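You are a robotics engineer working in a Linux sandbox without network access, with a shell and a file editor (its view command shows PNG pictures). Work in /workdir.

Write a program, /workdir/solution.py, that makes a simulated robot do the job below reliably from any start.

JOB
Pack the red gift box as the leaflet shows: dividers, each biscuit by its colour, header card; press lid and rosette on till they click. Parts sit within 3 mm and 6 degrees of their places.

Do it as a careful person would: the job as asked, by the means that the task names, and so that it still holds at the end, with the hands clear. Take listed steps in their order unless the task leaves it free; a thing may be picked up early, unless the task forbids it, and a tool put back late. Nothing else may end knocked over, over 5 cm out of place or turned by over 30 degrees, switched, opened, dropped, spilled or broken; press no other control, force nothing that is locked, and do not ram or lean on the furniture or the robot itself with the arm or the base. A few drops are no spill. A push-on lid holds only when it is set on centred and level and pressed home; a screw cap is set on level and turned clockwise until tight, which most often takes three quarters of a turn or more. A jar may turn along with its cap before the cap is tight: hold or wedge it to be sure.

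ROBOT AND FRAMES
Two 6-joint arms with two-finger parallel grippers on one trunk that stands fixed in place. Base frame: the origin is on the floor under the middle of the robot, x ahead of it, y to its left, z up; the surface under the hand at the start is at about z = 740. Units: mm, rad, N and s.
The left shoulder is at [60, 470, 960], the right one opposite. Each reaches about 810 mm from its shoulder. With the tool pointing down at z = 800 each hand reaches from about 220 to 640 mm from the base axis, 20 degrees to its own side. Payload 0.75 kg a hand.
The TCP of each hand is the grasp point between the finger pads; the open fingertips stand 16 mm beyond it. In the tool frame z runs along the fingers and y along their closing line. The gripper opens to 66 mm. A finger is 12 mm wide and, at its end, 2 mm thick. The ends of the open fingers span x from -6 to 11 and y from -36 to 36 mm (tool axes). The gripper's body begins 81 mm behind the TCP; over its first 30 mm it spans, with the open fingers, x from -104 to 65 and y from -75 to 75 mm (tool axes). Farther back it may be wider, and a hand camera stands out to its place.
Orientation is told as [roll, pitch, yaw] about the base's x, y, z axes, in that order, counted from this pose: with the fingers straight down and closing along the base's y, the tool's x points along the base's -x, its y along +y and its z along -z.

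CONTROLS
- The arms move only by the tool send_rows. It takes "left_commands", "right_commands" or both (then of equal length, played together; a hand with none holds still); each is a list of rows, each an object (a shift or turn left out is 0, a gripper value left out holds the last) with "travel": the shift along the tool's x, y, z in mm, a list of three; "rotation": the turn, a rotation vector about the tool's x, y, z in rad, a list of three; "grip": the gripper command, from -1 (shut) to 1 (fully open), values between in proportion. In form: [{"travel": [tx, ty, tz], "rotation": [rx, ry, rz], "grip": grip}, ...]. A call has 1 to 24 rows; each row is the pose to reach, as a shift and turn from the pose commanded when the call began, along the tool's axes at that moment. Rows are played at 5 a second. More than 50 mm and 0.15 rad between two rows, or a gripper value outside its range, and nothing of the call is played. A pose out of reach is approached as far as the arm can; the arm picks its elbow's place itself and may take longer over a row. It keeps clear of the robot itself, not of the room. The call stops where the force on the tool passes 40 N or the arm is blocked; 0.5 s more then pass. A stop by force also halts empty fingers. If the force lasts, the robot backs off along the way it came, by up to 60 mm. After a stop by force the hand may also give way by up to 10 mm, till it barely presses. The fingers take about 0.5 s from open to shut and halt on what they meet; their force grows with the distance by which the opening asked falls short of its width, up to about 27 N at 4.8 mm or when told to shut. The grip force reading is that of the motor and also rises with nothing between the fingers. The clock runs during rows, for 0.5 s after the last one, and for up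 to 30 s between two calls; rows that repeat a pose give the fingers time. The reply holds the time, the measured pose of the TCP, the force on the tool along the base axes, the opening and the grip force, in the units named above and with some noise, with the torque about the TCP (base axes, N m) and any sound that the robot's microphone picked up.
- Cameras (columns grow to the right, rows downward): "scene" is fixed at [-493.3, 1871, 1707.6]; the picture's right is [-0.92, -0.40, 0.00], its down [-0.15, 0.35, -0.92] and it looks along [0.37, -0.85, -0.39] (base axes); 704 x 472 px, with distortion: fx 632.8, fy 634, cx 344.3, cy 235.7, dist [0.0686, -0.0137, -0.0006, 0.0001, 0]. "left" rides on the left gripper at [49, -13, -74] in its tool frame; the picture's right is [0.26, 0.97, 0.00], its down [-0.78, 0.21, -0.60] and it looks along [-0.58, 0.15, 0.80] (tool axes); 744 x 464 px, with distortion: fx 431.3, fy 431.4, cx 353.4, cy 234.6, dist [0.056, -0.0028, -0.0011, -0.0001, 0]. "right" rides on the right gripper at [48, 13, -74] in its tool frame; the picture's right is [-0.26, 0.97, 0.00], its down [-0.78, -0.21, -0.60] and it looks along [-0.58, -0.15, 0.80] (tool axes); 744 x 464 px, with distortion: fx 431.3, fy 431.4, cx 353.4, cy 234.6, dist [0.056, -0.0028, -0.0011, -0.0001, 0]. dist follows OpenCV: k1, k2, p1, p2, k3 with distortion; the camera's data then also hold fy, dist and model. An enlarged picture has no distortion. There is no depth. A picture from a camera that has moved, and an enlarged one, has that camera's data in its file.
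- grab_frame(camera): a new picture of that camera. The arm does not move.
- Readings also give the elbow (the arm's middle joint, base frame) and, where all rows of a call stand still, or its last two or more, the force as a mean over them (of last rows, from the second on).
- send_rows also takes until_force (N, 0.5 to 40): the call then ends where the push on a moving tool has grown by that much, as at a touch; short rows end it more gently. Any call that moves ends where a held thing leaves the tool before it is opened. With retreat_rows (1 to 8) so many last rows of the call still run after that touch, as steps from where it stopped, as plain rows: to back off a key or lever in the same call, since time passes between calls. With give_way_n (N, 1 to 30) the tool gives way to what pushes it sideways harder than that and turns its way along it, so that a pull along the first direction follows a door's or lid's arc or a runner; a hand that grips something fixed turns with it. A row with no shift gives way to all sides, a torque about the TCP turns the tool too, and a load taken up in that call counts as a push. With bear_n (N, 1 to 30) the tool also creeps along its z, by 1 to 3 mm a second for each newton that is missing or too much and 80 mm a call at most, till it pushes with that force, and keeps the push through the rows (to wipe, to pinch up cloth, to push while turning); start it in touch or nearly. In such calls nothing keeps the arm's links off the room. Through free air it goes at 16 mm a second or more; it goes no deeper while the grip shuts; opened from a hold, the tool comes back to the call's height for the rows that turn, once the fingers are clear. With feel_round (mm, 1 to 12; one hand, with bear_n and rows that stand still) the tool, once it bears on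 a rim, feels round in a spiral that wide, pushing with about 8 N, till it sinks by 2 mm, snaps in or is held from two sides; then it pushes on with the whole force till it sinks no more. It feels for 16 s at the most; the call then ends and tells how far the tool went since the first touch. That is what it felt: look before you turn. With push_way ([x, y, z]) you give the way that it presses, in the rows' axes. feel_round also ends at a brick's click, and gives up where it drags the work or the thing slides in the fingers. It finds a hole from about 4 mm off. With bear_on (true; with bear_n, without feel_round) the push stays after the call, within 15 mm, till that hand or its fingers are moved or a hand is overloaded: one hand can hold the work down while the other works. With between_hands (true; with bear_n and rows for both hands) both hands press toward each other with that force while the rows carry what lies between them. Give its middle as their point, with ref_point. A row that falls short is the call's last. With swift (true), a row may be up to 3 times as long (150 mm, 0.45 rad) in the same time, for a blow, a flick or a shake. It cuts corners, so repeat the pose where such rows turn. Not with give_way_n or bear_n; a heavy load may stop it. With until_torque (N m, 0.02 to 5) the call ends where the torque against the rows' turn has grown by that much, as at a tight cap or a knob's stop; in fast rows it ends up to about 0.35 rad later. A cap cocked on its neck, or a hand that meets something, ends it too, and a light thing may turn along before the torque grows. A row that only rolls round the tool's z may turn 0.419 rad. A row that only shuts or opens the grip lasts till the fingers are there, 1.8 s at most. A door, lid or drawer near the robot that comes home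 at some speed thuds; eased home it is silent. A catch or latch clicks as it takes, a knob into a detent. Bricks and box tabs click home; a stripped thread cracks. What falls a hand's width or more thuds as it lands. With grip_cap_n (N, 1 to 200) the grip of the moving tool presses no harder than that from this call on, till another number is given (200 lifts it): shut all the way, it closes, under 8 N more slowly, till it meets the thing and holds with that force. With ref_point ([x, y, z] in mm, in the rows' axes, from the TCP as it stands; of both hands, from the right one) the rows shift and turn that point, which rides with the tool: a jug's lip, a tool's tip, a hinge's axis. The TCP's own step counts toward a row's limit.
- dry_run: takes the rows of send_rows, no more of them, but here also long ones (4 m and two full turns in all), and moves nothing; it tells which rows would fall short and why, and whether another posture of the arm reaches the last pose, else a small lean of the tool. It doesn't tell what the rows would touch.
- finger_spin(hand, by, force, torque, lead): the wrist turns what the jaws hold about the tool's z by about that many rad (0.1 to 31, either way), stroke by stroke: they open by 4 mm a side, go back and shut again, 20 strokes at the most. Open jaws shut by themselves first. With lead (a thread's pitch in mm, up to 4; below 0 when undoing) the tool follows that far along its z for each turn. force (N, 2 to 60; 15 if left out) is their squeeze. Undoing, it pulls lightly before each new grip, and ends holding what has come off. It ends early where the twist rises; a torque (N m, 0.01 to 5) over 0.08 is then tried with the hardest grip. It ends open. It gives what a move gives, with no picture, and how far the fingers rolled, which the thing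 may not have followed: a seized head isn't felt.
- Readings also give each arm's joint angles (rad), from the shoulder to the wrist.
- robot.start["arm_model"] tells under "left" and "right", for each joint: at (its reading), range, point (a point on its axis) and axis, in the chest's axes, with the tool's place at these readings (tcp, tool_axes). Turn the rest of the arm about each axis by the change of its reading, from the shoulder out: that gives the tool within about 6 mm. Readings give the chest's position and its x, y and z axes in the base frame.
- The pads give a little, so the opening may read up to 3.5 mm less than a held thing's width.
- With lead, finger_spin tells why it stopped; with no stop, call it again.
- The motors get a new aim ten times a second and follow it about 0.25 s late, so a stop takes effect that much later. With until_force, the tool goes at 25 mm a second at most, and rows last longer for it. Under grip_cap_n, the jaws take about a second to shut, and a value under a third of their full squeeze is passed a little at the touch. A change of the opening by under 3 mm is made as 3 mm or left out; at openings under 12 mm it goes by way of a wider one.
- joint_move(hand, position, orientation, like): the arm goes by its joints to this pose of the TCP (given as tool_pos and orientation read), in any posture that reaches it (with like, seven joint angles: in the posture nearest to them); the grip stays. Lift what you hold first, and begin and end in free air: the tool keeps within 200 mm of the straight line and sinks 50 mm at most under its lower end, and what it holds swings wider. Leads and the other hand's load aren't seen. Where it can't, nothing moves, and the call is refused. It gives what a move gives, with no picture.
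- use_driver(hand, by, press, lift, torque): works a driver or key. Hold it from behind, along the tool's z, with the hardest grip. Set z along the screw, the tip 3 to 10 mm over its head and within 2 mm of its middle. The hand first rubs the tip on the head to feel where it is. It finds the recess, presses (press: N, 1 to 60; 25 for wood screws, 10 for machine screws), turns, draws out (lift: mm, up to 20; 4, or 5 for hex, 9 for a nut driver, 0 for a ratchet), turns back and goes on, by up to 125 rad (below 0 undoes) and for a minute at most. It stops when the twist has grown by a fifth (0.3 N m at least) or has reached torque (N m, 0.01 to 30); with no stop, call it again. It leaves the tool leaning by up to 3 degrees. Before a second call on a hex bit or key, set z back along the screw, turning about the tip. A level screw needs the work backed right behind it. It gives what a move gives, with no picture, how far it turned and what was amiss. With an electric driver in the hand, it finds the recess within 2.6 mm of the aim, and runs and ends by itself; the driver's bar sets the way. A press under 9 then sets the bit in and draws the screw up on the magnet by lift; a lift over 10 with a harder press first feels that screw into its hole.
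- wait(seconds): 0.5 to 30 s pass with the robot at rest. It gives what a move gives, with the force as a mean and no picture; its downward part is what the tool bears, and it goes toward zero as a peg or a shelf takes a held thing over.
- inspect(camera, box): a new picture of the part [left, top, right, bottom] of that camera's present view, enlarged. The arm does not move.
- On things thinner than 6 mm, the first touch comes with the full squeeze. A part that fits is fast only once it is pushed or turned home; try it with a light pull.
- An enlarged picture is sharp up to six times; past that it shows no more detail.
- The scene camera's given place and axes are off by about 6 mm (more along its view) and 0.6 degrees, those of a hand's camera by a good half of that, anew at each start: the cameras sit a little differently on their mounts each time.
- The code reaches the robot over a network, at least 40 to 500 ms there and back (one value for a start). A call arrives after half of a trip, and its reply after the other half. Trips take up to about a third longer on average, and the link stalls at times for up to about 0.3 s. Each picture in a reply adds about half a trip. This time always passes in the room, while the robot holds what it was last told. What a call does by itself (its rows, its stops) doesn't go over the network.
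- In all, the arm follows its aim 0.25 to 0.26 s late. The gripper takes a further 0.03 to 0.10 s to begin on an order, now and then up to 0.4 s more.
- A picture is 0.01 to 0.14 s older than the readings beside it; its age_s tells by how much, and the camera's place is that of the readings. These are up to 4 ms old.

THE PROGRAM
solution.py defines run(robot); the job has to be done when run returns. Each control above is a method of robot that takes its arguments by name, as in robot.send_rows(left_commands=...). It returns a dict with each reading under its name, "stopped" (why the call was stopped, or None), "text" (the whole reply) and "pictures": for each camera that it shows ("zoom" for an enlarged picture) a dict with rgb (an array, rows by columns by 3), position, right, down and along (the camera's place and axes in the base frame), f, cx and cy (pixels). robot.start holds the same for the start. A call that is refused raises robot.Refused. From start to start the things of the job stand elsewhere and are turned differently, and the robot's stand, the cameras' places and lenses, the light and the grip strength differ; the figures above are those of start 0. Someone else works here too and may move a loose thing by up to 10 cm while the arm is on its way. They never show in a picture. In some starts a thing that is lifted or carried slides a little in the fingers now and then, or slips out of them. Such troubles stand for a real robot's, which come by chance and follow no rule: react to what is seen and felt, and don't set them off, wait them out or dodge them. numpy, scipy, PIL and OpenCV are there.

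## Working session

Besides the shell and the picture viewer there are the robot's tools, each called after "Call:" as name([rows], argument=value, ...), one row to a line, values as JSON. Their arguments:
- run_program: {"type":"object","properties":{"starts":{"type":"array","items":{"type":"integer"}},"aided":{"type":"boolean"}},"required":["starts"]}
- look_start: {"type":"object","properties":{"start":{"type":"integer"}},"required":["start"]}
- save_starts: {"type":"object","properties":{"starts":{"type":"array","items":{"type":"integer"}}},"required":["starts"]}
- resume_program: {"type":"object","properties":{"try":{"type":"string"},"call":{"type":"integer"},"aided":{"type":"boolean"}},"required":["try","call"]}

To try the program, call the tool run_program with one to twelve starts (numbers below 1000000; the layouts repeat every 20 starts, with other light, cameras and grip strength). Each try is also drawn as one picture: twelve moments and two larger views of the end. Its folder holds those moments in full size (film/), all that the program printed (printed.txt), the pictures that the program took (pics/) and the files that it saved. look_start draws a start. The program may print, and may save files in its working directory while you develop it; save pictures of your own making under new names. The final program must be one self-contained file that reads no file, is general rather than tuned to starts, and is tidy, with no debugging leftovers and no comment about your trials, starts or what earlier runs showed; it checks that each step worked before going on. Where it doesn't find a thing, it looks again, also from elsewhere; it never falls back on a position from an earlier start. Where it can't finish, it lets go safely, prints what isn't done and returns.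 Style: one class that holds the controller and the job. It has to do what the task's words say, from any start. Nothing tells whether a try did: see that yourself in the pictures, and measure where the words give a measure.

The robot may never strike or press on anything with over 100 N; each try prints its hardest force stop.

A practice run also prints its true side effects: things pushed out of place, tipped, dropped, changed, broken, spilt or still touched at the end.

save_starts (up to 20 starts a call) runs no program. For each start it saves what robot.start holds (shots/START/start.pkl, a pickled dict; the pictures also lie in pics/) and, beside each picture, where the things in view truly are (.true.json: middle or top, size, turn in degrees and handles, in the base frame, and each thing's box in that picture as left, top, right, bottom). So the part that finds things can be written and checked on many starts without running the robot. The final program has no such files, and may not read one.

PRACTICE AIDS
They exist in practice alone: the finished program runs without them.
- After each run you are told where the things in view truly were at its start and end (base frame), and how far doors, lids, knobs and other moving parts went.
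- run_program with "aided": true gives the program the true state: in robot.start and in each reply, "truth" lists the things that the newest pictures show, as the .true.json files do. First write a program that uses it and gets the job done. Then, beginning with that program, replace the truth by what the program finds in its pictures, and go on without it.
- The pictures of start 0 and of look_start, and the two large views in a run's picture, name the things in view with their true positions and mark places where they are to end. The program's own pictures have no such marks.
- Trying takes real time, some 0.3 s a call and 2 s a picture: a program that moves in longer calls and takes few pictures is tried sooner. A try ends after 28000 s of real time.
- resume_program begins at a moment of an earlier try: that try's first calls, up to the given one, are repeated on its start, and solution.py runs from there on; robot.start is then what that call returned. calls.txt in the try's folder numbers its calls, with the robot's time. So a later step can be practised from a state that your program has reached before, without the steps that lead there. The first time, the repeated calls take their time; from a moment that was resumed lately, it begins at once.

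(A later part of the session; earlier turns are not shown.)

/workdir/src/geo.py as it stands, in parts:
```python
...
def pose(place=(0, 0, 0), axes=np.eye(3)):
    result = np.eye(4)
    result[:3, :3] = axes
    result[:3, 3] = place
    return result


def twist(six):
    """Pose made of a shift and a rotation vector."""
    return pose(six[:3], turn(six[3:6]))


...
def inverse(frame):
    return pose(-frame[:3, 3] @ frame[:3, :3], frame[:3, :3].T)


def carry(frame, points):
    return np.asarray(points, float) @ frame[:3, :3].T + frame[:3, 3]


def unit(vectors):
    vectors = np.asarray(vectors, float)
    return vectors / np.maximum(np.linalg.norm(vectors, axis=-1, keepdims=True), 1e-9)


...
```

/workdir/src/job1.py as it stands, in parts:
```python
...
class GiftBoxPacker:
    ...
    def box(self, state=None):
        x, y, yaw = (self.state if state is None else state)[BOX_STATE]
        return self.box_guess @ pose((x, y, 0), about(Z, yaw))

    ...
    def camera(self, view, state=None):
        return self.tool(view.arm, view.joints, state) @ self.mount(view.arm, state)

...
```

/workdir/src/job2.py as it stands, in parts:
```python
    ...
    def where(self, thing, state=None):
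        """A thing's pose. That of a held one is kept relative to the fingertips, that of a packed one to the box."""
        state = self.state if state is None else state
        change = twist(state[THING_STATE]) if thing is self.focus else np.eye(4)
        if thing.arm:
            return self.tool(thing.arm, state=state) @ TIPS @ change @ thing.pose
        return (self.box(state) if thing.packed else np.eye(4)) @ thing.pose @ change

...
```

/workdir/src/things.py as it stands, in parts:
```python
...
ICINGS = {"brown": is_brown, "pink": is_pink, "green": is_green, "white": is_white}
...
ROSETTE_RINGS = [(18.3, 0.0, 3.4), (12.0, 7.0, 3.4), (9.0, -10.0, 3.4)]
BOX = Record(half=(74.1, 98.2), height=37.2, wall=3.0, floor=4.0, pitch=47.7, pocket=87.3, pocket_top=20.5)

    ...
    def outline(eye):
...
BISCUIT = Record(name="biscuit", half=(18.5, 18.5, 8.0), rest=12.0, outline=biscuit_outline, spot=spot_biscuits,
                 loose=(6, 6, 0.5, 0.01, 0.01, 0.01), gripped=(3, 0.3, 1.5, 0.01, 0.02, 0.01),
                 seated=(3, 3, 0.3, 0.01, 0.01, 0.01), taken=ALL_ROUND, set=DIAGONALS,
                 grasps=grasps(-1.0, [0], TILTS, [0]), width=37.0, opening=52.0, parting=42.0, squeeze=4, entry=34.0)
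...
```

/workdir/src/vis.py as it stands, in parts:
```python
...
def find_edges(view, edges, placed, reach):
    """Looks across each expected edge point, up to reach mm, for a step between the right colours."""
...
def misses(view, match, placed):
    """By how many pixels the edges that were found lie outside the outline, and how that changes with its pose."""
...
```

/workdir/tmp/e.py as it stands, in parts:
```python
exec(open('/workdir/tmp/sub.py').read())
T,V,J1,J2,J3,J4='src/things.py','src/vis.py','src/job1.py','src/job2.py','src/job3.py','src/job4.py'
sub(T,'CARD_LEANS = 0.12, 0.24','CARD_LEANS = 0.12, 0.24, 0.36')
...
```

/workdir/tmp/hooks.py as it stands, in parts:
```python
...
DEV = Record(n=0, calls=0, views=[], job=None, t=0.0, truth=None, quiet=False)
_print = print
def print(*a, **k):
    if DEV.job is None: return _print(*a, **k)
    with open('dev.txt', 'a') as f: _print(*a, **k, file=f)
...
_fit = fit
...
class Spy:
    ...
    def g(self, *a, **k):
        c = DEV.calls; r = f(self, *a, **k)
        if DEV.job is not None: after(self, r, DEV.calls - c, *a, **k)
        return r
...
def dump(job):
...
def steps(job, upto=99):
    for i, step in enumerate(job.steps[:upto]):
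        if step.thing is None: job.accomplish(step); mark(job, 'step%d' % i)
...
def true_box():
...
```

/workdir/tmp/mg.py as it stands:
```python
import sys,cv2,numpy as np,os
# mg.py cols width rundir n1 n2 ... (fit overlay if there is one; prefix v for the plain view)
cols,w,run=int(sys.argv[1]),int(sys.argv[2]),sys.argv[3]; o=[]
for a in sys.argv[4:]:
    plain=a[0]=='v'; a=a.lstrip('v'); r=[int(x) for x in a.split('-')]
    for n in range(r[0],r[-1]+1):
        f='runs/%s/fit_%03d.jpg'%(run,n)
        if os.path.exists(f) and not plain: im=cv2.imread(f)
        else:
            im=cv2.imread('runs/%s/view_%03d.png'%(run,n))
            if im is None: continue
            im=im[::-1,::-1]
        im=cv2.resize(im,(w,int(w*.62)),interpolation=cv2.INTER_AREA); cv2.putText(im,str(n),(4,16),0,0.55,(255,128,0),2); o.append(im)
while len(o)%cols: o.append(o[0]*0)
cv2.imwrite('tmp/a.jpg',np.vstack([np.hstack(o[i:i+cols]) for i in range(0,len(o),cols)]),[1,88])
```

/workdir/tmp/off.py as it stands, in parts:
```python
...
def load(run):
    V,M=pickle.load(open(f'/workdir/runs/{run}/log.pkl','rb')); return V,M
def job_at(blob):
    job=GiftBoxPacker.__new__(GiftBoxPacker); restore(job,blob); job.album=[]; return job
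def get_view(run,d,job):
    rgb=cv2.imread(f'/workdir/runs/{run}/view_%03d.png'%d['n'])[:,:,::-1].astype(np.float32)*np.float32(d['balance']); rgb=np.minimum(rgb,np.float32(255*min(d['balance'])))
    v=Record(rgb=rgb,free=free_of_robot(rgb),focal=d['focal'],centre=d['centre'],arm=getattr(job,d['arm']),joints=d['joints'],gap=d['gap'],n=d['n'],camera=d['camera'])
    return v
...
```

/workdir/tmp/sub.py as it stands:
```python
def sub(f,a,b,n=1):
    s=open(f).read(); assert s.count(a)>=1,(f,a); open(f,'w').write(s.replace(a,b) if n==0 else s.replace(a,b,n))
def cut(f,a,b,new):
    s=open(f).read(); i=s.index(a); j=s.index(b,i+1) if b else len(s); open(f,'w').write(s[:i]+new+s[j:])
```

View /workdir/tmp/a.jpg

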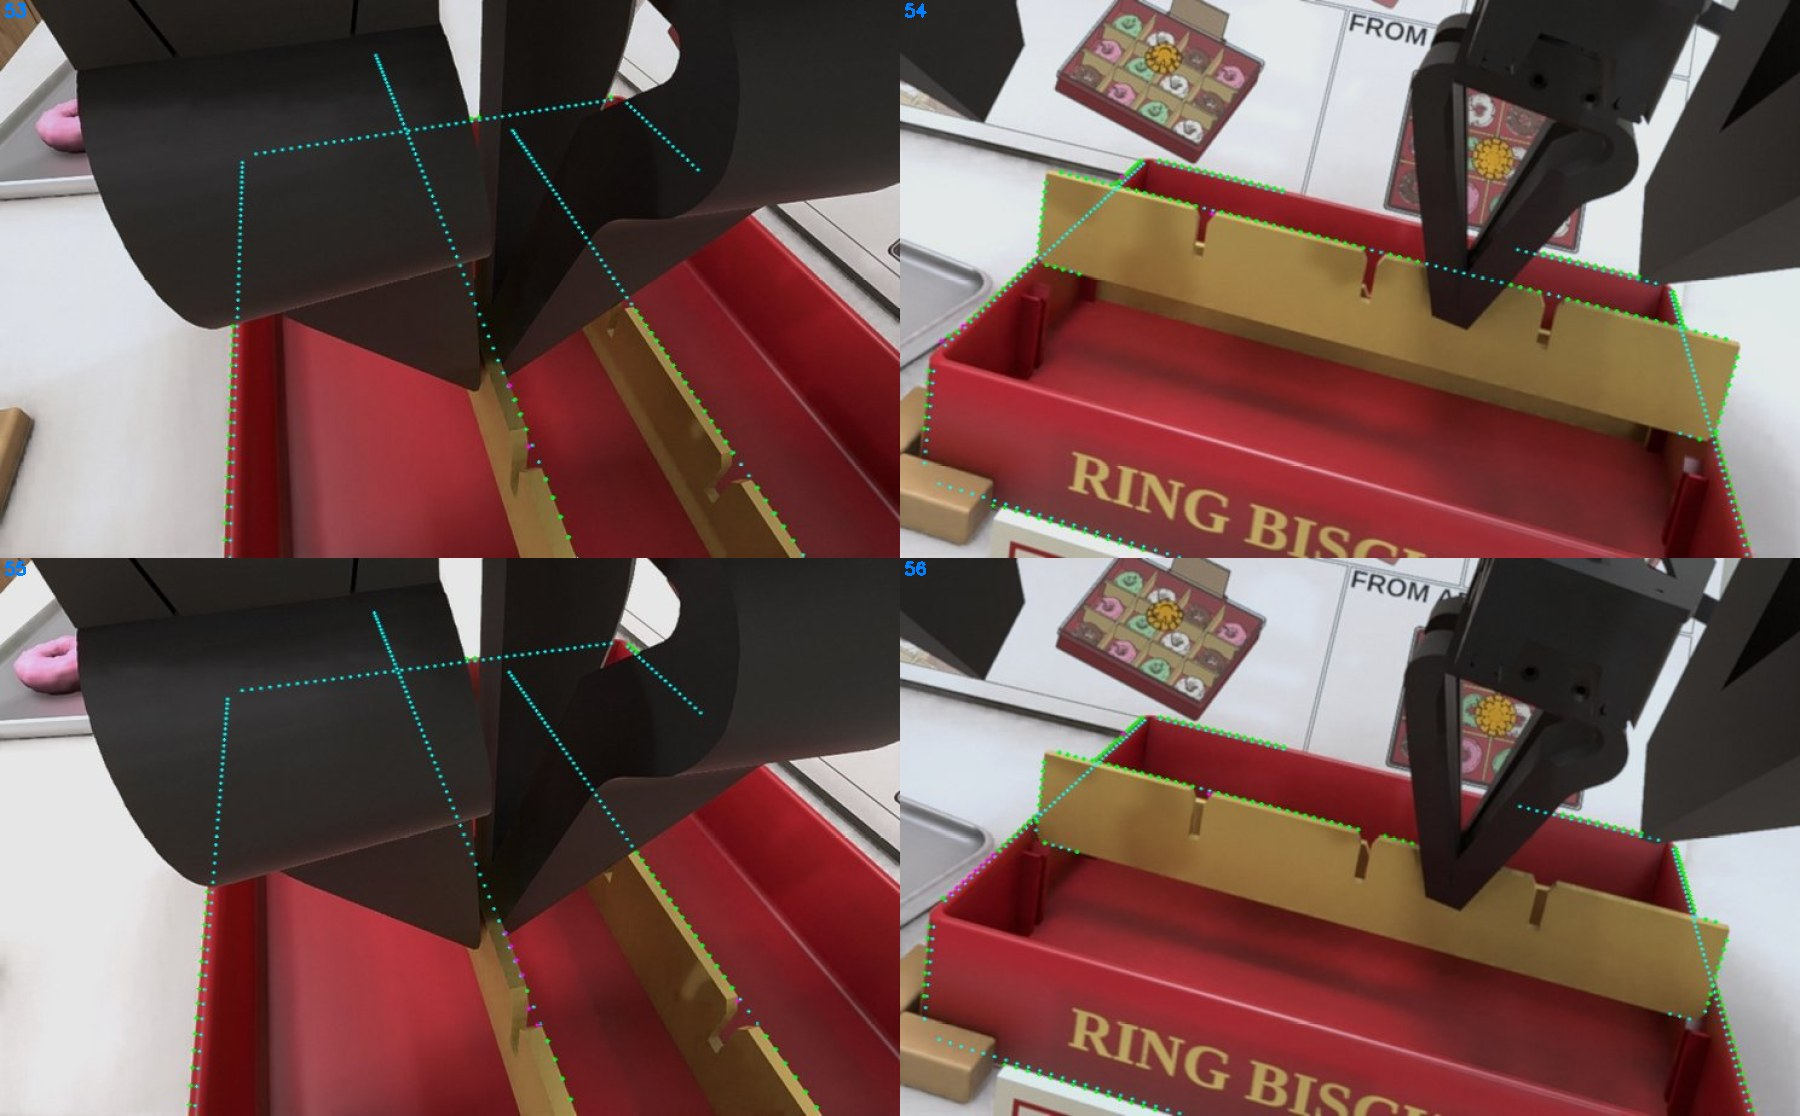

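```bash
cd /workdir && ls tmp/exp*.py | tail -12; grep -l -i 'nudge\|drag' tmp/*.py; cut -c1-190 runs/023_start3/dev.txt | head -40; echo; cut -c1-190 runs/024_start3/dev.txt | head -50
```

```text
tmp/exp1.py
tmp/exp2.py
tmp/exp3.py
tmp/exp4.py
tmp/exp5.py
tmp/exp6.py
tmp/exp7.py
tmp/exp8.py
tmp/exp9.py
tmp/exp8.py
   sight True v0 63/65 rest 0/0 s1 90% in box [-71.9 374.9 12.1 | 0.1 -0.2 -34.4] 
   slide True [-1.6 1.5 -3.6 | 0.3 0.6 -0.3] [-5.  2. -4.] gap 51.8 call 359
   settle 1 True [0.4 0.0 0.2 | -0.0 -0.1 -0.2]
   slide True [3.2 -0.6 3.4 | -0.4 -0.4 0.1] [ 7. -2. -1.] gap 36.5 call 362
   slide True [1.8 -1.2 2.2 | -0.2 -0.3 -0.2] [-1. -1. -1.] gap 42.4 call 364
   sight True v1 67/65 rest 0/0 s0 97% in box [-66.1 375.0 12.0 | 0.2 -0.2 -34.4] 
   slide True [-2.2 1.4 -1.7 | 0.3 0.2 -0.3] [-3.  1. -4.] gap 52.1 call 368
   settle 2 True [0.4 0.1 0.3 | -0.3 -0.5 -0.1]
   slide True [0.2 -0.1 0.2 | -0.1 -0.1 -0.2] [ 2. -2. -3.] gap 36.5 call 372
   slide True [2.0 -0.7 0.7 | -0.0 -0.3 -0.1] [ 7. -3. -0.] gap 42.4 call 374
   sight True v2 68/65 rest 0/0 s0 100% in box [-69.9 376.4 12.0 | 0.2 -0.2 -34.4] 
   slide True [-0.6 -0.4 -0.4 | 0.2 0.2 -0.3] [ 0.  1. -4.] gap 52.1 call 378
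   settle 0 True [-0.6 -0.4 -0.4 | 0.2 0.2 -0.3]
   slide True [0.5 0.0 1.2 | 0.1 -0.1 -0.1] [ 4. -2. -3.] gap 36.5 call 380
   slide True [-0.1 2.3 0.1 | -0.0 0.0 0.0] [ 2. -0. -2.] gap 42.4 call 382
   sight True v3 65/64 rest 0/0 s0 97% in box [-68.0 375.9 12.1 | 0.2 -0.2 -34.4] 
   slide True [1.1 -0.4 -1.4 | 0.3 0.1 -0.3] [ 2. -1. -3.] gap 52.1 call 386
   settle 2 True [-0.1 0.5 -0.7 | 0.5 0.5 -0.0]
   slide True [0.4 -0.2 0.4 | -0.0 0.0 0.4] [-0.  1. -1.] gap 36.5 call 390
   slide True [2.1 -1.1 1.2 | -0.3 -0.3 -0.3] [ 6. -4.  1.] gap 42.4 call 392
   sight True v4 66/65 rest 0/0 s0 96% in box [-69.7 375.8 12.0 | 0.2 -0.2 -34.4] 
   slide True [-1.7 0.1 -1.0 | -0.1 0.2 0.0] [-3.  2. -1.] gap 52.1 call 396
   settle 1 True [-0.1 0.3 -0.6 | -0.2 -0.3 0.3]
   slide True [-0.3 0.4 1.6 | -0.2 -0.1 0.1] [-4.  3. -1.] gap 36.5 call 399
   slide True [1.4 -0.4 0.4 | 0.0 -0.2 0.1] [ 4. -2. -1.] gap 42.4 call 401
   sight True v5 66/66 rest 0/0 s0 96% in box [-69.2 375.5 12.0 | 0.2 -0.2 -34.4] 
RES -3 42 (1.0 -0.8 g36.5/36.5) (-0.1 -0.5 g36.5/36.5) (1.5 -0.2 g36.5/36.5) (0.1 -0.8 g36.5/36.5) (1.4 -0.7 g36.5/36.5)
   sight True v6 65/66 rest 0/0 s0 94% in box [-69.4 375.7 12.1 | 0.1 -0.2 -34.4] 
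   slide True [0.3 -0.5 -0.6 | 0.2 0.1 0.1] [ 2. -1. -3.] gap 52.1 call 408
   settle 0 True [0.3 -0.5 -0.6 | 0.2 0.1 0.1]
   slide True [0.7 -1.2 0.4 | -0.1 -0.3 -0.0] [ 6. -4. -1.] gap 36.2 call 410
   slide True [0.0 -0.2 1.8 | -0.2 -0.2 -0.2] [0. 0. 0.] gap 42.4 call 412
   sight True v7 66/65 rest 0/0 s0 96% in box [-69.8 374.7 12.0 | 0.2 -0.2 -34.4] 
   slide True [-0.2 0.5 -0.8 | 0.1 0.1 0.1] [ 0.  1. -2.] gap 52.1 call 416
   settle 0 True [-0.2 0.5 -0.8 | 0.1 0.1 0.1]
   slide True [0.1 -0.0 -0.1 | 0.0 -0.0 0.0] [ 0. -1. -2.] gap 36.2 call 418
   slide True [1.0 0.3 0.7 | -0.1 -0.1 0.1] [ 0. -1. -2.] gap 42.4 call 420
   sight True v8 68/65 rest 0/0 s0 100% in box [-69.7 375.8 12.0 | 0.2 -0.2 -34.4] 
   slide True [-1.9 0.4 0.4 | -0.2 0.2 0.3] [-0.  0. -2.] gap 52.1 call 424
   settle 4 True [0.1 -0.6 1.0 | -0.3 -0.3 -0.2]

   fit sight_box<look v0 39/48 rest 0/0 s5 79%
False
view 1 [-69.76 167.71 141.57]
   fit sight_box<look v2 39/48 rest 0/0 s5 80%
False
view 3 [-69.45 166.46 143.24]
   fit sight_box<look v4 59/76 rest 0/0 s1 78%
True
view 5 [-27.19 219.61 154.97]
   fit sight_box<look v6 56/58 rest 0/0 s2 98%
True
view 7 [-165.24   99.01  183.12]
[array([ 275.75, -103.25,  783.  ])]
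   fit sight_box<look v8 130/146 rest 0/0 s2 85%
True
view 9 [-131.51   57.48  166.34]
   fit sight_box<look v10 71/71 rest 0/0 s3 101%
True
view 11 [ 92.92 145.97 135.59]
   fit sight_box<look v12 38/45 rest 0/0 s9 79%
False
view 13 [ -25.69 -155.68  124.63]
   fit sight_box<look v14 26/26 rest 0/0 s3 105%
False
view 15 [-38.   -71.26 185.23]
   fit sight_box<look v16 13/17 rest 0/0 s2 85%
False
view 17 [-172.43  -92.05  100.13]
   fit sight_box<look v18 52/75 rest 0/0 s6 61%
True
view 19 [ -65.21 -186.35   96.71]
   fit sight_box<look v20 117/196 rest 0/0 s5 45%
True
view 21 [ -71.91 -140.83  155.32]
   fit sight_box<look v22 116/206 rest 0/0 s4 39%
True
view 23 [ -17.12 -195.48   97.29]
calls 561 views 24 cpu 5
```

```bash
cd /workdir && cat tmp/exp8.py; grep -n 'RES\|drag\|DRAG\|heard\|NUDGE' runs/023_start3/dev.txt | cut -c1-220; tail -32 runs/023_start3/dev.txt | cut -c1-170; cat runs/023_start3/printed.txt | tail -5 | cut -c1-300
```

```text
def body(job):
    job.park(job.right); arm=job.left
    t=min((t for t in job.things if t.colour=='green' and not t.packed),key=lambda t:np.linalg.norm(t.pose[:2,3]-(370,270)))
    home=t.pose[:3,3].copy(); home[2]=TABLE+12; DEV.quiet=True
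    def look(g):
        job.set_opening(arm,66,grip_cap_n=200); job.attend(t,t.kind.loose); return job.sight(t,[job.snap(arm)],(10,6,3,1.5,1))
    for h,part in ((-3,42),(0,42),(2.5,42),(2.5,48),(0,48)):
        g=pose((0,0,h),hand_axes(0,0.15)); out=[]
        t.pose=pose(t.pose[:3,3],about(Z,-0.6))
        goal=lambda r: shifted(job.where(t)@g@inverse(TIPS),r*Z)
        job.go(arm,goal(45)); look(g)
        for k in range(5):
            job.set_opening(arm,52); job.slide(arm,goal(0),8.); job.settle(arm,goal(0),.6,1.,.02)
            job.set_opening(arm,0,grip_cap_n=4); gap=arm.gap
            held=inverse(job.tool(arm)@TIPS)@job.where(t)
            t.pose,t.arm,arm.held=pose(held[:3,3]*(1,0,1),g[:3,:3].T),arm,t
            up=pose(home+(20-h)*Z,about(Z,-0.6))@inverse(TIPS@t.pose)
            job.slide(arm,up,8.,free=False); gap2=arm.gap
            job.release(arm,part); p=t.pose[:3,3].copy(); t.pose=pose((*p[:2],TABLE+12),about(Z,-0.6))
            job.slide(arm,goal(45)); ok=look(g)
            d=(t.pose[:3,3]-p)@about(Z,-0.6)
            out.append('(%.1f %.1f g%.1f/%.1f%s)'%(d[0],d[1],gap,gap2,'' if ok else ' LOST'))
        print('RES',h,part,*out)
    g=pose((0,0,8),hand_axes(0,0.15))
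    for depth,d in ((4,(3,0,0)),(4,(0,-3,0)),(8,(-3,0,0)),(8,(0,3,0)),(12,(3,3,0))):
        p=t.pose[:3,3].copy(); T=job.where(t)@g@inverse(TIPS)
        job.set_opening(arm,0); job.slide(arm,shifted(T,4*Z)); job.settle(arm,shifted(T,4*Z))
        job.slide(arm,shifted(T,-depth*Z),3.,free=False); a=difference(job.tool(arm),T)[:3]; f=force(arm)
        job.slide(arm,shifted(T,-depth*Z+d),1.,free=False); b=difference(job.tool(arm),T)[:3]
        job.slide(arm,shifted(job.tool(arm),45*Z)); look(g)
        print('RES nudge',depth,d,'down',a,f,'dragged',b,'moved',(t.pose[:3,3]-p)[:2])
def run(robot): dev_run(robot,body,('021_start3','step7'))
27:RES -3 42 (1.0 -0.8 g36.5/36.5) (-0.1 -0.5 g36.5/36.5) (1.5 -0.2 g36.5/36.5) (0.1 -0.8 g36.5/36.5) (1.4 -0.7 g36.5/36.5)
54:RES 0 42 (-0.3 -0.9 g36.2/36.2) (0.3 -0.6 g36.2/36.2) (0.3 -0.9 g36.2/36.2) (-0.2 -1.3 g36.2/36.2) (-0.2 -0.6 g36.2/36.2)
86:RES 2.5 42 (0.7 1.2 g34.8/1.4) (1.1 1.5 g33.8/14.6) (1.4 2.7 g34.8/15.9) (1.8 2.6 g34.3/5.7) (0.9 2.6 g33.8/13.2)
118:RES 2.5 48 (1.2 1.6 g31.9/0.8) (0.6 1.4 g33.8/0.0) (1.0 1.5 g31.9/18.9) (3.3 1.1 g34.0/10.8) (2.5 1.1 g32.4/13.5)
145:RES 0 48 (-0.1 -0.5 g35.9/35.9) (0.8 -1.1 g35.9/35.9) (0.1 -0.6 g35.6/35.6) (0.0 -0.8 g35.9/35.9) (0.3 -0.5 g35.6/35.6)
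152:RES nudge 4 (3, 0, 0) down [ 2.12 -0.39 -0.52] [-3.  4.  2.] dragged [ 2.81 -1.05 -0.74] moved [ 0.17 -0.66]
159:RES nudge 4 (0, -3, 0) down [ 1.72 -0.85 -0.6 ] [ 0. -1.  1.] dragged [ 2.17 -3.54 -0.48] moved [ 0.23 -2.39]
166:RES nudge 8 (-3, 0, 0) down [ 3.36 -1.29 -0.94] [-0.  1. 12.] dragged [ 3.6  -2.12 -0.81] moved [ 1.47 -2.4 ]
170:   call 652 send_rows stopped: None | left joints allow a turn about the tool's z of: [2.967, -2.967] heard: crash
174:RES nudge 8 (0, 3, 0) down [ 2.58 -1.22 -0.66] [-8.  6. 13.] dragged [ 0.99  3.   -7.52] moved [1.06 0.15]
181:RES nudge 12 (3, 3, 0) down [ 2.78 -2.59 -9.85] [ 6. -3. -1.] dragged [  2.15   2.67 -12.17] moved [-0.98 -1.99]
   sight True v30 68/64 rest 0/0 s0 100% in box [-69.5 374.5 12.0 | 0.3 -0.5 -34.4] 
RES nudge 4 (3, 0, 0) down [ 2.12 -0.39 -0.52] [-3.  4.  2.] dragged [ 2.81 -1.05 -0.74] moved [ 0.17 -0.66]
   slide True [1.5 0.7 -0.8 | 0.0 -0.1 -0.2] [ 6. -2. -4.] gap 0.0 call 633
   settle 1 True [-0.0 0.3 -0.5 | 0.1 0.2 0.2]
   slide True [1.7 -0.9 3.4 | -0.3 -0.5 -0.3] [ 0. -1.  1.] gap 0.0 call 635
   slide True [2.2 -0.5 3.5 | -0.1 -0.3 -0.1] [-0.  1.  4.] gap 0.0 call 636
   slide True [-1.2 0.1 -0.7 | -0.2 0.2 -0.2] [-4.  1. -1.] gap 0.0 call 637
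   sight True v31 66/65 rest 0/0 s0 96% in box [-69.3 372.1 12.0 | 0.4 -0.7 -34.4] 
RES nudge 4 (0, -3, 0) down [ 1.72 -0.85 -0.6 ] [ 0. -1.  1.] dragged [ 2.17 -3.54 -0.48] moved [ 0.23 -2.39]
   slide True [0.7 -1.4 -0.2 | -0.3 -0.2 -0.4] [-2. -0. -1.] gap 0.0 call 641
   settle 1 True [0.2 0.0 -0.2 | -0.2 0.2 0.0]
   slide True [3.4 -1.3 7.1 | -0.5 -0.7 0.0] [-0.  1. 12.] gap 0.0 call 643
   slide True [6.6 -2.1 7.2 | -0.8 -1.3 -0.2] [-0.  2. 10.] gap 0.0 call 644
   slide True [-0.5 -1.2 0.6 | -0.1 0.0 -0.2] [ 2. -2. -2.] gap 0.0 call 645
   sight True v32 61/60 rest 0/0 s0 100% in box [-67.8 369.6 12.0 | 0.6 -0.9 -34.4] 
RES nudge 8 (-3, 0, 0) down [ 3.36 -1.29 -0.94] [-0.  1. 12.] dragged [ 3.6  -2.12 -0.81] moved [ 1.47 -2.4 ]
   slide True [-1.1 0.1 -1.5 | 0.1 0.2 -0.3] [-2.  1. -3.] gap 0.0 call 649
   settle 1 True [-0.5 0.1 -0.7 | -0.2 0.2 0.0]
   slide True [2.6 -1.2 7.3 | -0.2 -0.6 0.1] [-8.  6. 13.] gap 0.0 call 651
   call 652 send_rows stopped: None | left joints allow a turn about the tool's z of: [2.967, -2.967] heard: crash
   slide True [1.0 -0.0 0.5 | 0.0 0.1 0.3] [-1.  1. -1.] gap 0.0 call 652
   slide True [0.1 -0.4 0.2 | 0.0 0.0 -0.0] [ 1.  0. -3.] gap 0.0 call 653
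   sight True v33 29/56 rest 0/0 s3 46% in box [-66.7 369.7 12.4 | 0.5 -1.0 -34.4] 
RES nudge 8 (0, 3, 0) down [ 2.58 -1.22 -0.66] [-8.  6. 13.] dragged [ 0.99  3.   -7.52] moved [1.06 0.15]
   slide True [-0.9 0.1 1.2 | 0.1 -0.0 0.2] [-1.  2.  1.] gap 0.0 call 657
   settle 5 True [-0.0 0.5 0.6 | 0.0 -0.3 0.1]
   slide True [2.8 -2.6 2.1 | -0.4 -0.4 0.0] [ 6. -3. -1.] gap 0.0 call 663
   slide True [-0.8 -0.3 -0.2 | 0.0 0.4 0.0] [ 0. -1. -1.] gap 0.0 call 664
   slide True [0.6 -1.3 1.5 | -0.1 -0.0 0.3] [-0.  0. -1.] gap 0.0 call 665
   sight True v34 28/55 rest 0/0 s0 53% in box [-67.7 367.7 12.5 | 0.4 -1.0 -34.4] 
RES nudge 12 (3, 3, 0) down [ 2.78 -2.59 -9.85] [ 6. -3. -1.] dragged [  2.15   2.67 -12.17] moved [-0.98 -1.99]
calls 667 views 35 cpu 16
```

```bash
cd /workdir && python tmp/mg.py 2 900 029_start26 166 170 174 165
```

```text
(no output)
```

View /workdir/tmp/a.jpg

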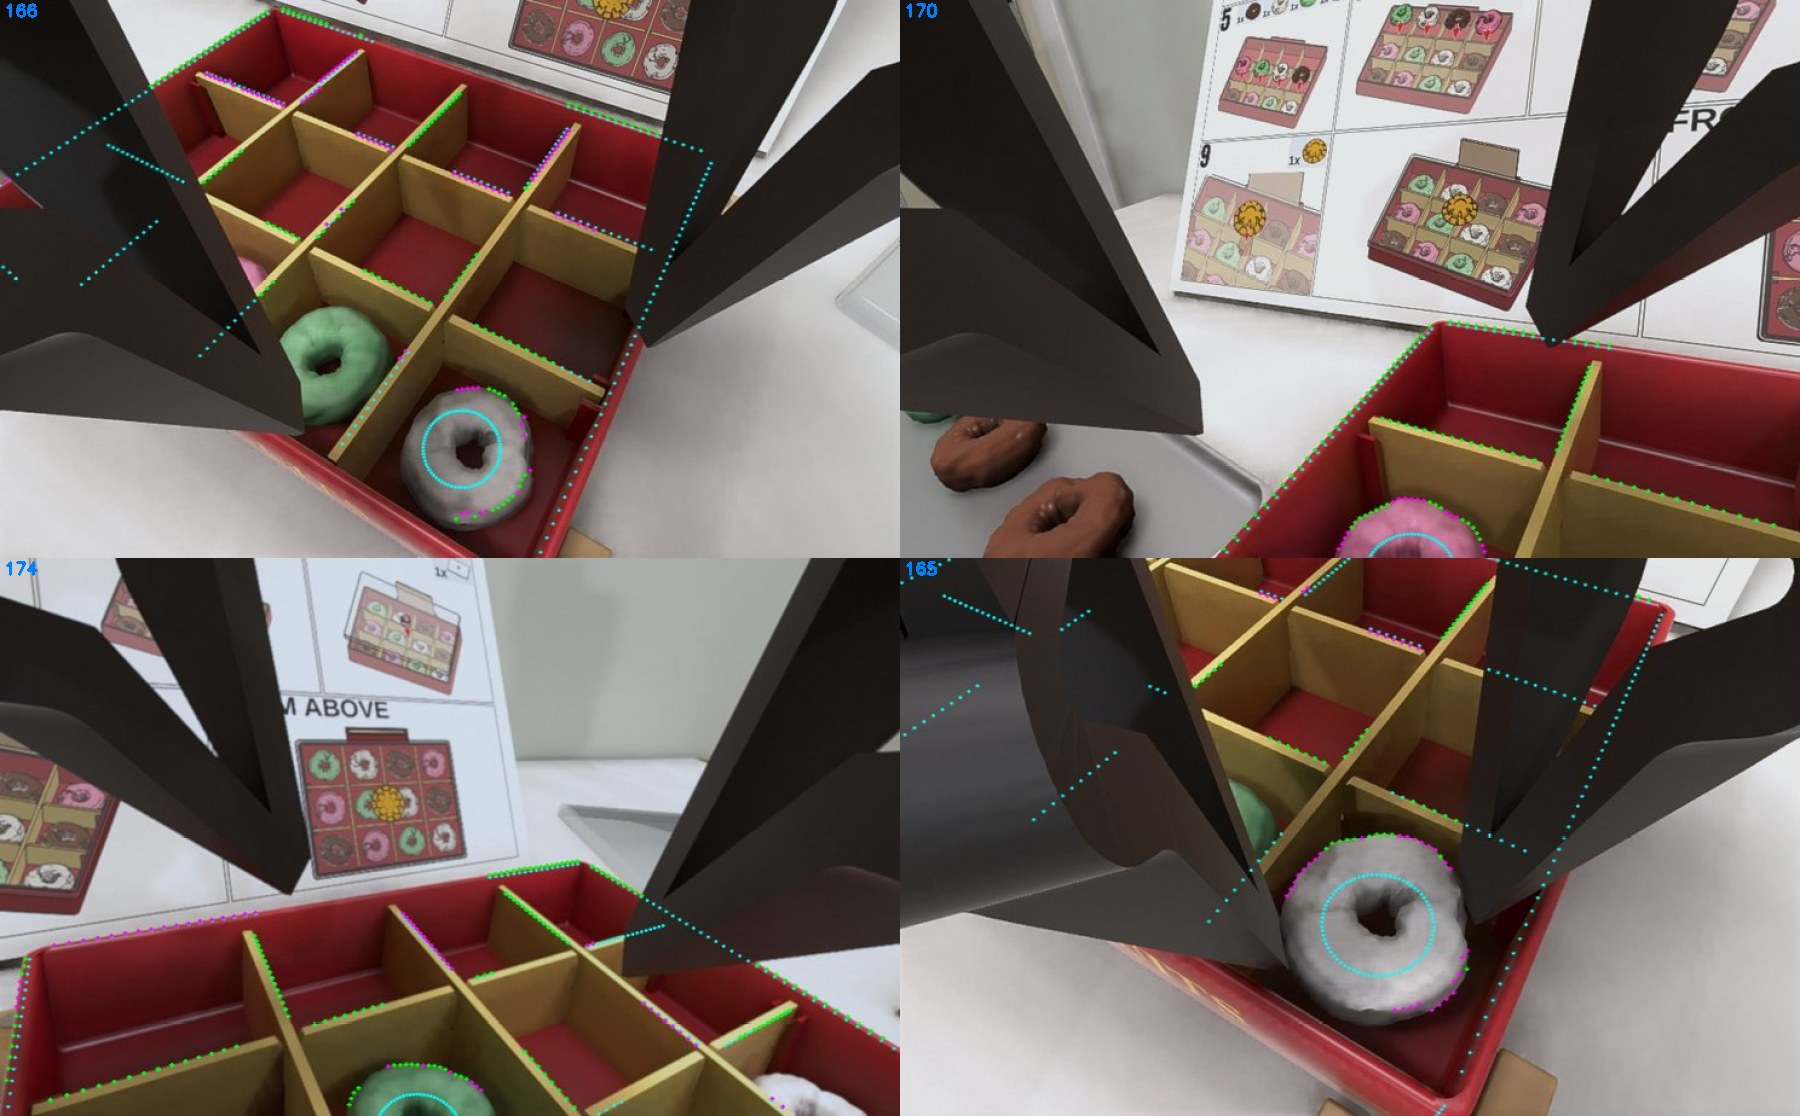

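```bash
cd /workdir && cat > tmp/b3.py <<'E'
exec(open('/workdir/tmp/off.py').read())
V,M=load('029_start26')
for t in V[188]['truth'][:9]: print(t)
print([ (d['n'],d['arm'][0],d['who'][:4],len(d['truth'] or [])) for d in V[186:215]])
E
python tmp/b3.py | cut -c1-400; grep -h 'LEFT.*divider' runs/029*/dev.txt | cut -c1-120
```

```text
{'name': 'long divider', 'centre': [519.0, -53.0, 758.0], 'size': [190.0, 2.0, 28.0], 'yaw': 90.0, 'tilt': 0, 'foot_top_z': [744.0, 772.0]}
{'name': 'long divider', 'centre': [567.0, -54.0, 758.0], 'size': [190.0, 2.0, 28.0], 'yaw': -90.0, 'tilt': 0, 'foot_top_z': [744.0, 772.0]}
{'name': 'short divider', 'centre': [543.0, -6.0, 758.0], 'size': [141.0, 2.0, 28.0], 'yaw': -1.0, 'tilt': 0, 'foot_top_z': [744.0, 772.0]}
{'name': 'short divider', 'centre': [543.0, -54.0, 758.0], 'size': [141.0, 2.0, 28.0], 'yaw': 179.0, 'tilt': 0, 'foot_top_z': [744.0, 772.0]}
{'name': 'short divider', 'centre': [543.0, -102.0, 758.0], 'size': [141.0, 2.0, 28.0], 'yaw': 179.0, 'tilt': 0, 'foot_top_z': [744.0, 772.0]}
{'name': 'iced biscuit', 'centre': [495.0, 19.0, 752.0], 'size': [37.0, 37.0, 16.0], 'yaw': -162.0, 'tilt': 0, 'foot_top_z': [744.0, 760.0]}
{'name': 'iced biscuit', 'centre': [543.0, 20.0, 752.0], 'size': [37.0, 37.0, 16.0], 'yaw': -66.0, 'tilt': 0, 'foot_top_z': [744.0, 760.0]}
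{'name': 'iced biscuit', 'centre': [496.0, -75.0, 752.0], 'size': [37.0, 37.0, 16.0], 'yaw': -51.0, 'tilt': 0, 'foot_top_z': [744.0, 760.0]}
{'name': 'iced biscuit', 'centre': [496.0, -124.0, 752.0], 'size': [37.0, 37.0, 16.0], 'yaw': -63.0, 'tilt': 0, 'foot_top_z': [744.0, 760.0]}
[(186, 'r', 'watc', 16), (187, 'r', 'watc', 16), (188, 'r', 'watc', 16), (189, 'l', 'over', 16), (190, 'r', 'over', 16), (191, 'l', 'over', 16), (192, 'l', 'over', 16), (193, 'l', 'over', 16), (194, 'l', 'over', 16), (195, 'l', 'over', 16), (196, 'l', 'over', 16), (197, 'r', 'over', 16), (198, 'r', 'over', 16), (199, 'r', 'over', 16), (200, 'r', 'over', 16), (201, 'r', 'over', 16), (202, 'r', 'ove
   LEFT long divider True [0.3 -0.0 0.9 | -0.1 0.7 0.0] 
   LEFT long divider True [0.6 -0.0 -0.0 | -0.8 1.1 -0.1] 
   LEFT short divider True [0.0 -0.1 -1.9 | 0.1 -0.2 0.5] TRUE [0.0 0.2 0.0] 0.2
   LEFT short divider True [0.0 -0.8 -2.0 | 1.4 -0.2 0.2] TRUE [0.3 -0.1 0.0] 0.3
   LEFT short divider True [0.0 -0.4 -0.4 | 0.7 -1.1 0.3] TRUE [0.1 -0.3 0.0] 0.3
   LEFT long divider True [0.3 -0.0 1.1 | -0.2 0.5 -0.0] 
   LEFT long divider True [-0.0 -0.0 -0.9 | -0.2 -0.0 0.0] 
   LEFT short divider True [0.0 -0.4 -0.8 | 0.8 -1.4 -0.1] TRUE [-0.3 0.2 0.0] 0.3
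   LEFT short divider True [-0.0 -1.1 -1.4 | 2.0 0.2 -0.4] TRUE [0.0 -0.8 0.0] 0.8
   LEFT short divider True [-0.0 -0.3 -0.5 | 0.5 0.1 0.2] TRUE [0.4 0.5 0.0] 0.6
   LEFT long divider True [0.3 -0.0 1.0 | -0.3 0.7 -0.1] 
   LEFT long divider True [0.5 -0.0 0.5 | -0.2 1.1 -0.1] 
   LEFT short divider True [-0.0 -0.3 1.1 | 0.6 0.1 -0.1] TRUE [0.0 0.0 0.0] 0.0
   LEFT short divider True [-0.0 0.7 0.8 | -1.6 -0.2 0.5] TRUE [0.8 0.2 0.0] 0.8
   LEFT short divider True [-0.0 0.1 0.6 | -0.3 0.2 -0.0] TRUE [0.0 0.2 0.0] 0.2
```

```bash
cd /workdir && cat > tmp/b4.py <<'E'
import sys
exec(open('/workdir/tmp/off.py').read())
import scipy.optimize as so, scipy.sparse as sp
DEV.quiet=True
out=[]
for run,lo in [a.split(':') for a in sys.argv[1:]]:
    V,M=load(run); k=0
    for d in V:
        if d['n']<int(lo) or d['n']>int(lo)+130: continue
        job=job_at(d['state']); v=get_view(run,d,job)
        div=[s for s in job.steps[:5] if s.thing]
        if len(div)<5: continue
        for s in div: s.thing.pose=s.place
        job.focus=None
        cam0=inverse(job.box())@job.camera(v)
        B=job.box(); outl=[box_outline]+[job.outline(s.thing) for s in div]; frames=[np.eye(4)]+[s.place for s in div]
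        r=_fit(lambda x:[(v,o,inverse(twist(x)@cam0)@f) for o,f in zip(outl,frames)],np.zeros(6),np.diag(np.r_[3,3,3,.015,.015,.015]**2),(5,3,1.5,1))
        if r.hits[0,0]<40 or r.hits[1:,0].sum()<50: continue
        cam=twist(r.values)@cam0
        rec=dict(run=run,n=d['n'],arm=d['arm'],cam=cam,f=v.focal,c=v.centre,m=[(i,f,m) for i,(f,m) in enumerate(zip(frames,r.matches))],b=[])
        DEV.job=job; DEV.truth=d['truth']; T,Bx,e=true_box(); DEV.job=None
        for s in job.steps[5:17]:
            if s.thing and s.thing.packed and not s.thing.arm:
                C=[carry(inverse(Bx),t['centre'])-np.r_[e,0] for t in T if 'biscuit' in t['name']] if e is not None else []
                c=min(C,key=lambda c:np.linalg.norm(c-s.place[:3,3])) if C else None
                if c is None or np.linalg.norm(c-s.place[:3,3])>8: continue
                s.thing.pose=pose(c); placed=inverse(cam)@pose(c)
                m=find_edges(v,job.outline(s.thing)(inverse(placed)[:3,3]),placed,2.0)
                if len(m.points)>10: rec['b'].append((s.colour,tuple(np.round(s.place[:2,3])),c,m))
        out.append(rec); k+=1
    _print(run,k)
pickle.dump(out,open('/workdir/tmp/b4.pkl','wb'))
E
time python tmp/b4.py 029_start26:129 029_start20:80 022_start3:0 029_start27:60
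```

```text
029_start26 45
029_start20 4
022_start3 11
029_start27 0
real	0m34.479s
user	0m33.995s
sys	0m0.833s
```

```bash
cd /workdir && cat > tmp/b5.py <<'E'
exec(open('/workdir/tmp/off.py').read())
import scipy.optimize as so
R=pickle.load(open('/workdir/tmp/b4.pkl','rb'))
def res(rec,x,g):
    cam=inverse(twist(x)@rec['cam']); v=Record(focal=rec['f'],centre=rec['c']); o=[]
    for i,f,m in rec['m']:
        p=m.points.copy()
        if i==0:
            p[:,0]+=np.where(np.abs(p[:,0])>73,np.sign(p[:,0])*g[0],0); p[:,1]+=np.where(np.abs(p[:,1])>97,np.sign(p[:,1])*g[1],0); p[:,2]+=np.where(p[:,2]>35,g[2],0)
        else:
            p[:,0]*=1+g[3]; p[:,2]+=g[4+(i>2)]
        mm=Record(**{**vars(m),'points':p}); e=misses(v,mm,cam@f)[0]
        o.append(e/np.sqrt(1+np.bincount(m.group)[m.group]/4))
    return np.concatenate(o)
for sel in (['029_start26'],['022_start3','029_start20'],None):
    S=[r for r in R if sel is None or r['run'] in sel]; xs=np.zeros((len(S),6)); g=np.zeros(6)
    for it in range(4):
        H=np.eye(6)/2**2; b=H@g; keep=[]
        for r,x in zip(S,xs):
            e=res(r,x,g); Jx=np.column_stack([(res(r,x+d,g)-e)/1e-4 for d in 1e-4*np.eye(6)]); Jg=np.column_stack([(res(r,x,g+d)-e)/1e-4 for d in 1e-4*np.eye(6)])
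            w=1/(1+(e/.3)**2)/.2**2; P=np.diag(1/np.r_[3,3,3,.015,.015,.015]**2)
            A=Jx.T@(Jx*w[:,None])+P; Bm=Jx.T@(Jg*w[:,None]); bx=Jx.T@(w*e)+P@x
            H+=Jg.T@(Jg*w[:,None])-Bm.T@np.linalg.solve(A,Bm); b+=Jg.T@(w*e)-Bm.T@np.linalg.solve(A,bx); keep.append((A,Bm,bx,e))
        dg=-np.linalg.solve(H,b); g+=dg
        for x,(A,Bm,bx,e) in zip(xs,keep): x-=np.linalg.solve(A,bx+Bm@dg)
        if it in(0,3): _print(sel,g,np.sqrt(np.diag(np.linalg.inv(H))),'med %.3f'%np.median(np.abs(np.concatenate([k[3] for k in keep]))))
# biscuits: residual by elevation of the normal
rows=[]
for r,x in zip(S,xs):
    cam=twist(x)@r['cam']; v=Record(focal=r['f'],centre=r['c'])
    for col,cell,c,m in r['b']:
        placed=inverse(cam)@pose(c); e=misses(v,m,placed)[0]; seen=carry(placed,m.points); e=e*seen[:,2]/v.focal
        ray=unit(m.points+c-cam[:3,3]); out=unit(m.points*(1,1,0)); n=unit(np.cross(ray,np.cross(Z,out))); n*=np.sign(np.sum(n*out,1))[:,None]
        ang=np.arccos(ray@cam[:3,2])
        for a,b,an in zip(np.degrees(np.arcsin(n[:,2])),e*np.cos(ang),ang): rows.append((a,b,list(ICINGS).index(col)))
rows=np.array(rows)
for lo in range(-50,70,10):
    s=(rows[:,0]>=lo)&(rows[:,0]<lo+10)
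    if s.sum()>5: _print(lo,s.sum(),'%.2f sd %.2f'%(np.median(rows[s,1]),1.48*np.median(np.abs(rows[s,1]-np.median(rows[s,1])))),[('%.2f'%np.median(rows[s&(rows[:,2]==k),1])) if (s&(rows[:,2]==k)).sum()>5 else '-' for k in range(4)])
E
python tmp/b5.py
```

```text
['029_start26'] [-0.21 -0.23 -0.59  0.06 -0.35 -0.31] [0.04 0.04 0.07 0.03 0.07 0.09] med 0.100
['029_start26'] [-0.33 -0.37 -1.16  0.11 -0.74 -0.53] [0.04 0.04 0.07 0.03 0.07 0.08] med 0.101
['022_start3', '029_start20'] [-0.63 -0.51 -0.86  0.48 -0.31 -0.95] [0.05 0.05 0.17 0.04 0.18 0.17] med 0.077
['022_start3', '029_start20'] [-0.72 -0.59 -0.99  0.55 -0.28 -0.93] [0.05 0.05 0.16 0.03 0.16 0.16] med 0.043
None [-0.38 -0.35 -0.72  0.23 -0.49 -0.63] [0.03 0.03 0.06 0.03 0.06 0.07] med 0.095
None [-0.54 -0.49 -1.28  0.35 -0.86 -0.96] [0.03 0.03 0.06 0.02 0.06 0.07] med 0.085
-40 16 -1.54 sd 0.86 ['-1.87', '-', '-', '-']
-30 95 -1.98 sd 1.03 ['-2.17', '-', '-1.43', '-1.98']
-20 142 -1.29 sd 1.26 ['-2.06', '-', '-1.06', '-0.86']
-10 202 -0.84 sd 1.43 ['-1.04', '-1.83', '-0.56', '-0.26']
0 324 -0.63 sd 1.25 ['-0.16', '-0.94', '-0.75', '-0.57']
10 568 -0.34 sd 1.28 ['-0.43', '-0.51', '-0.17', '-0.32']
20 916 0.02 sd 1.11 ['-0.35', '0.20', '0.37', '-0.20']
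30 1694 0.47 sd 0.88 ['0.29', '0.68', '0.76', '0.15']
40 1635 0.47 sd 0.83 ['0.25', '0.74', '0.56', '0.37']
50 43 1.03 sd 0.35 ['1.60', '1.27', '0.93', '-']
```

```bash
cd /workdir && cat > tmp/b6.py <<'E'
exec(open('/workdir/tmp/off.py').read())
import glob
for d in sorted(glob.glob('runs/0[12]*')):
    try: V,M=load(d[5:])
    except Exception: continue
    seen=set()
    for v in V:
        D=[t for t in (v.get('truth') or []) if 'divider' in t['name'] and abs(t['centre'][2]-758)<1.5]
        if len(D)==5:
            L=[t['centre'] for t in D if 'long' in t['name']]; S=sorted([t['centre'] for t in D if 'short' in t['name']],key=lambda c:c[1])
            seen.add((abs(L[0][0]-L[1][0]),S[1][1]-S[0][1],S[2][1]-S[1][1]))
    if seen: _print(d,seen)
E
python tmp/b6.py; grep -rn '47\.7' tmp/*.py | head -5 | cut -c1-200; ls start0 start0/pics; grep -il 'place' start0/pics/*.json; head -c 1500 start0/pics/000_scene.json
```

```text
runs/029_start20 {(48.0, 48.0, 48.0)}
runs/029_start26 {(48.0, 47.0, 49.0), (48.0, 47.0, 48.0), (47.0, 48.0, 47.0), (48.0, 48.0, 48.0), (48.0, 48.0, 47.0)}
tmp/b2.py:21:        cell=np.r_[np.round(est[0]/47.7)*47.7,(np.floor(est[1]/47.7)+.5)*47.7,12]
tmp/e.py:88:        q = np.array([np.sign(p[0]) * 23.85, 0] if 'long' in t['name'] else [0, np.round(p[1] / 47.7) * 47.7]); E.append(p - q)
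tmp/hooks.py:121:        q = np.array([np.sign(p[0]) * 23.85, 0] if 'long' in t['name'] else [0, np.round(p[1] / 47.7) * 47.7]); E.append(p - q)
start0:
pics

start0/pics:
000_left.json
000_left.png
000_right.json
000_right.png
000_scene.json
000_scene.png
{"position": [-493.3, 1871.0, 1707.6], "right": [-0.9178, -0.3971, 0.0], "down": [-0.1532, 0.3541, -0.9226], "along": [0.3664, -0.8467, -0.3858], "f": 632.8, "cx": 344.3, "cy": 235.7, "fy": 634.0, "dist": [0.0686, -0.0137, -0.0006, 0.0001, 0], "model": "radial", "age_s": 0.024}
```

```bash
cd /workdir && python - <<'E'
exec(open('tmp/sub.py').read())
sub('src/things.py','half=(74.1, 98.2), height=37.2, wall=3.0, floor=4.0, pitch=47.7','half=(74.1, 98.2), height=37.2, wall=3.0, floor=4.0, pitch=48.0')
sub('tmp/hooks.py',"* 23.85, 0] if 'long' in t['name'] else [0, np.round(p[1] / 47.7) * 47.7]","* 24, 0] if 'long' in t['name'] else [0, np.round(p[1] / 48) * 48]")
sub('tmp/b4.py',"        out.append(rec); k+=1","""        t=v.arm.held
        if t is not None and t.kind is BISCUIT and e is not None:
            est=(inverse(Bx)@job.where(t))[:3,3]
            c=min([carry(inverse(Bx),q['centre'])-np.r_[e,0] for q in T if 'biscuit' in q['name']],key=lambda c:np.linalg.norm(c-est))
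            if np.linalg.norm(c-est)<8:
                placed=inverse(cam)@pose(c); m=find_edges(v,BISCUIT.outline(t,inverse(placed)[:3,3]),placed,2.5); rec['b'].append((t.colour,'held',c,m))
        out.append(rec); k+=1""")
sub('tmp/b4.py','r.hits[0,0]<40 or r.hits[1:,0].sum()<50','r.hits[0,0]<15 or r.hits[1:,0].sum()<20')
sub('tmp/b5.py',"p[:,2]+=np.where(p[:,2]>35,g[2],0)","p[:,2]+=np.where(p[:,2]>35,g[2],np.where(p[:,2]<2,g[4],0))")
sub('tmp/b5.py',"p[:,2]+=g[4+(i>2)]","p[:,2]+=g[5]*(i>2)")
sub('tmp/b5.py',"list(ICINGS).index(col)))","list(ICINGS).index(col),cell=='held'))")
sub('tmp/b5.py',"for lo in range(-50,70,10):\n    s=(rows[:,0]>=lo)&(rows[:,0]<lo+10)","for held,lo in itertools.product((0,1),range(-50,70,10)):\n    s=(rows[:,0]>=lo)&(rows[:,0]<lo+10)&(rows[:,3]==held)")
E
python tmp/b4.py 029_start26:129 029_start20:80 022_start3:0 021_start3:0; python tmp/b5.py
```

```text
029_start26 72
029_start20 6
022_start3 19
021_start3 30
['029_start26'] [-0.08 -0.02 -0.21  0.12  0.37  0.11] [0.03 0.03 0.04 0.03 0.07 0.03] med 0.089
['029_start26'] [-0.09 -0.02 -0.41  0.21  0.7   0.23] [0.03 0.03 0.04 0.03 0.07 0.03] med 0.092
['022_start3', '029_start20'] [-0.14  0.04 -0.68  0.22  0.08 -0.37] [0.05 0.04 0.05 0.03 0.15 0.05] med 0.068
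['022_start3', '029_start20'] [-0.11  0.07 -1.    0.31 -0.07 -0.53] [0.04 0.04 0.04 0.02 0.14 0.04] med 0.048
None [-0.14 -0.04 -0.35  0.19  0.34 -0.08] [0.02 0.02 0.02 0.01 0.05 0.02] med 0.080
None [-0.15 -0.02 -0.64  0.28  0.56 -0.12] [0.02 0.02 0.02 0.01 0.05 0.02] med 0.073
-40 18 -1.63 sd 0.55 ['-1.72', '-', '-', '-']
-30 126 -1.71 sd 0.98 ['-1.77', '-', '-1.53', '-1.68']
-20 183 -1.24 sd 1.16 ['-1.81', '-', '-1.14', '-0.65']
-10 265 -0.69 sd 1.34 ['-0.68', '-1.99', '-0.68', '-0.26']
0 392 -0.21 sd 1.42 ['0.12', '-0.83', '-0.29', '-0.11']
10 646 -0.08 sd 1.24 ['-0.11', '-0.59', '0.08', '0.12']
20 1049 0.39 sd 1.09 ['0.06', '0.32', '0.67', '0.19']
30 1871 0.80 sd 0.88 ['0.65', '0.89', '1.01', '0.53']
40 1749 0.92 sd 0.76 ['0.69', '1.23', '1.01', '0.88']
50 134 1.49 sd 0.36 ['1.29', '1.77', '1.54', '1.32']
-50 16 0.03 sd 1.49 ['-', '-0.10', '-', '-']
-40 54 0.58 sd 0.79 ['0.42', '-', '0.36', '0.96']
-30 76 0.12 sd 0.91 ['0.37', '0.64', '-0.14', '0.67']
-20 55 -0.21 sd 0.84 ['-1.42', '-0.13', '-0.20', '-0.05']
-10 26 -0.74 sd 1.20 ['-', '-', '0.06', '-1.80']
0 6 -0.60 sd 0.35 ['-', '-', '-', '-']
10 21 -0.08 sd 0.94 ['-', '-', '-0.20', '-']
20 58 -0.24 sd 0.97 ['-0.17', '-0.24', '-0.08', '-0.53']
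30 134 0.31 sd 0.89 ['-0.17', '0.31', '0.57', '-0.53']
40 98 0.18 sd 0.80 ['-0.31', '0.23', '0.69', '-0.22']
50 47 0.76 sd 0.71 ['-', '0.64', '0.98', '-']
60 42 1.04 sd 0.37 ['-', '1.26', '0.84', '-']
```

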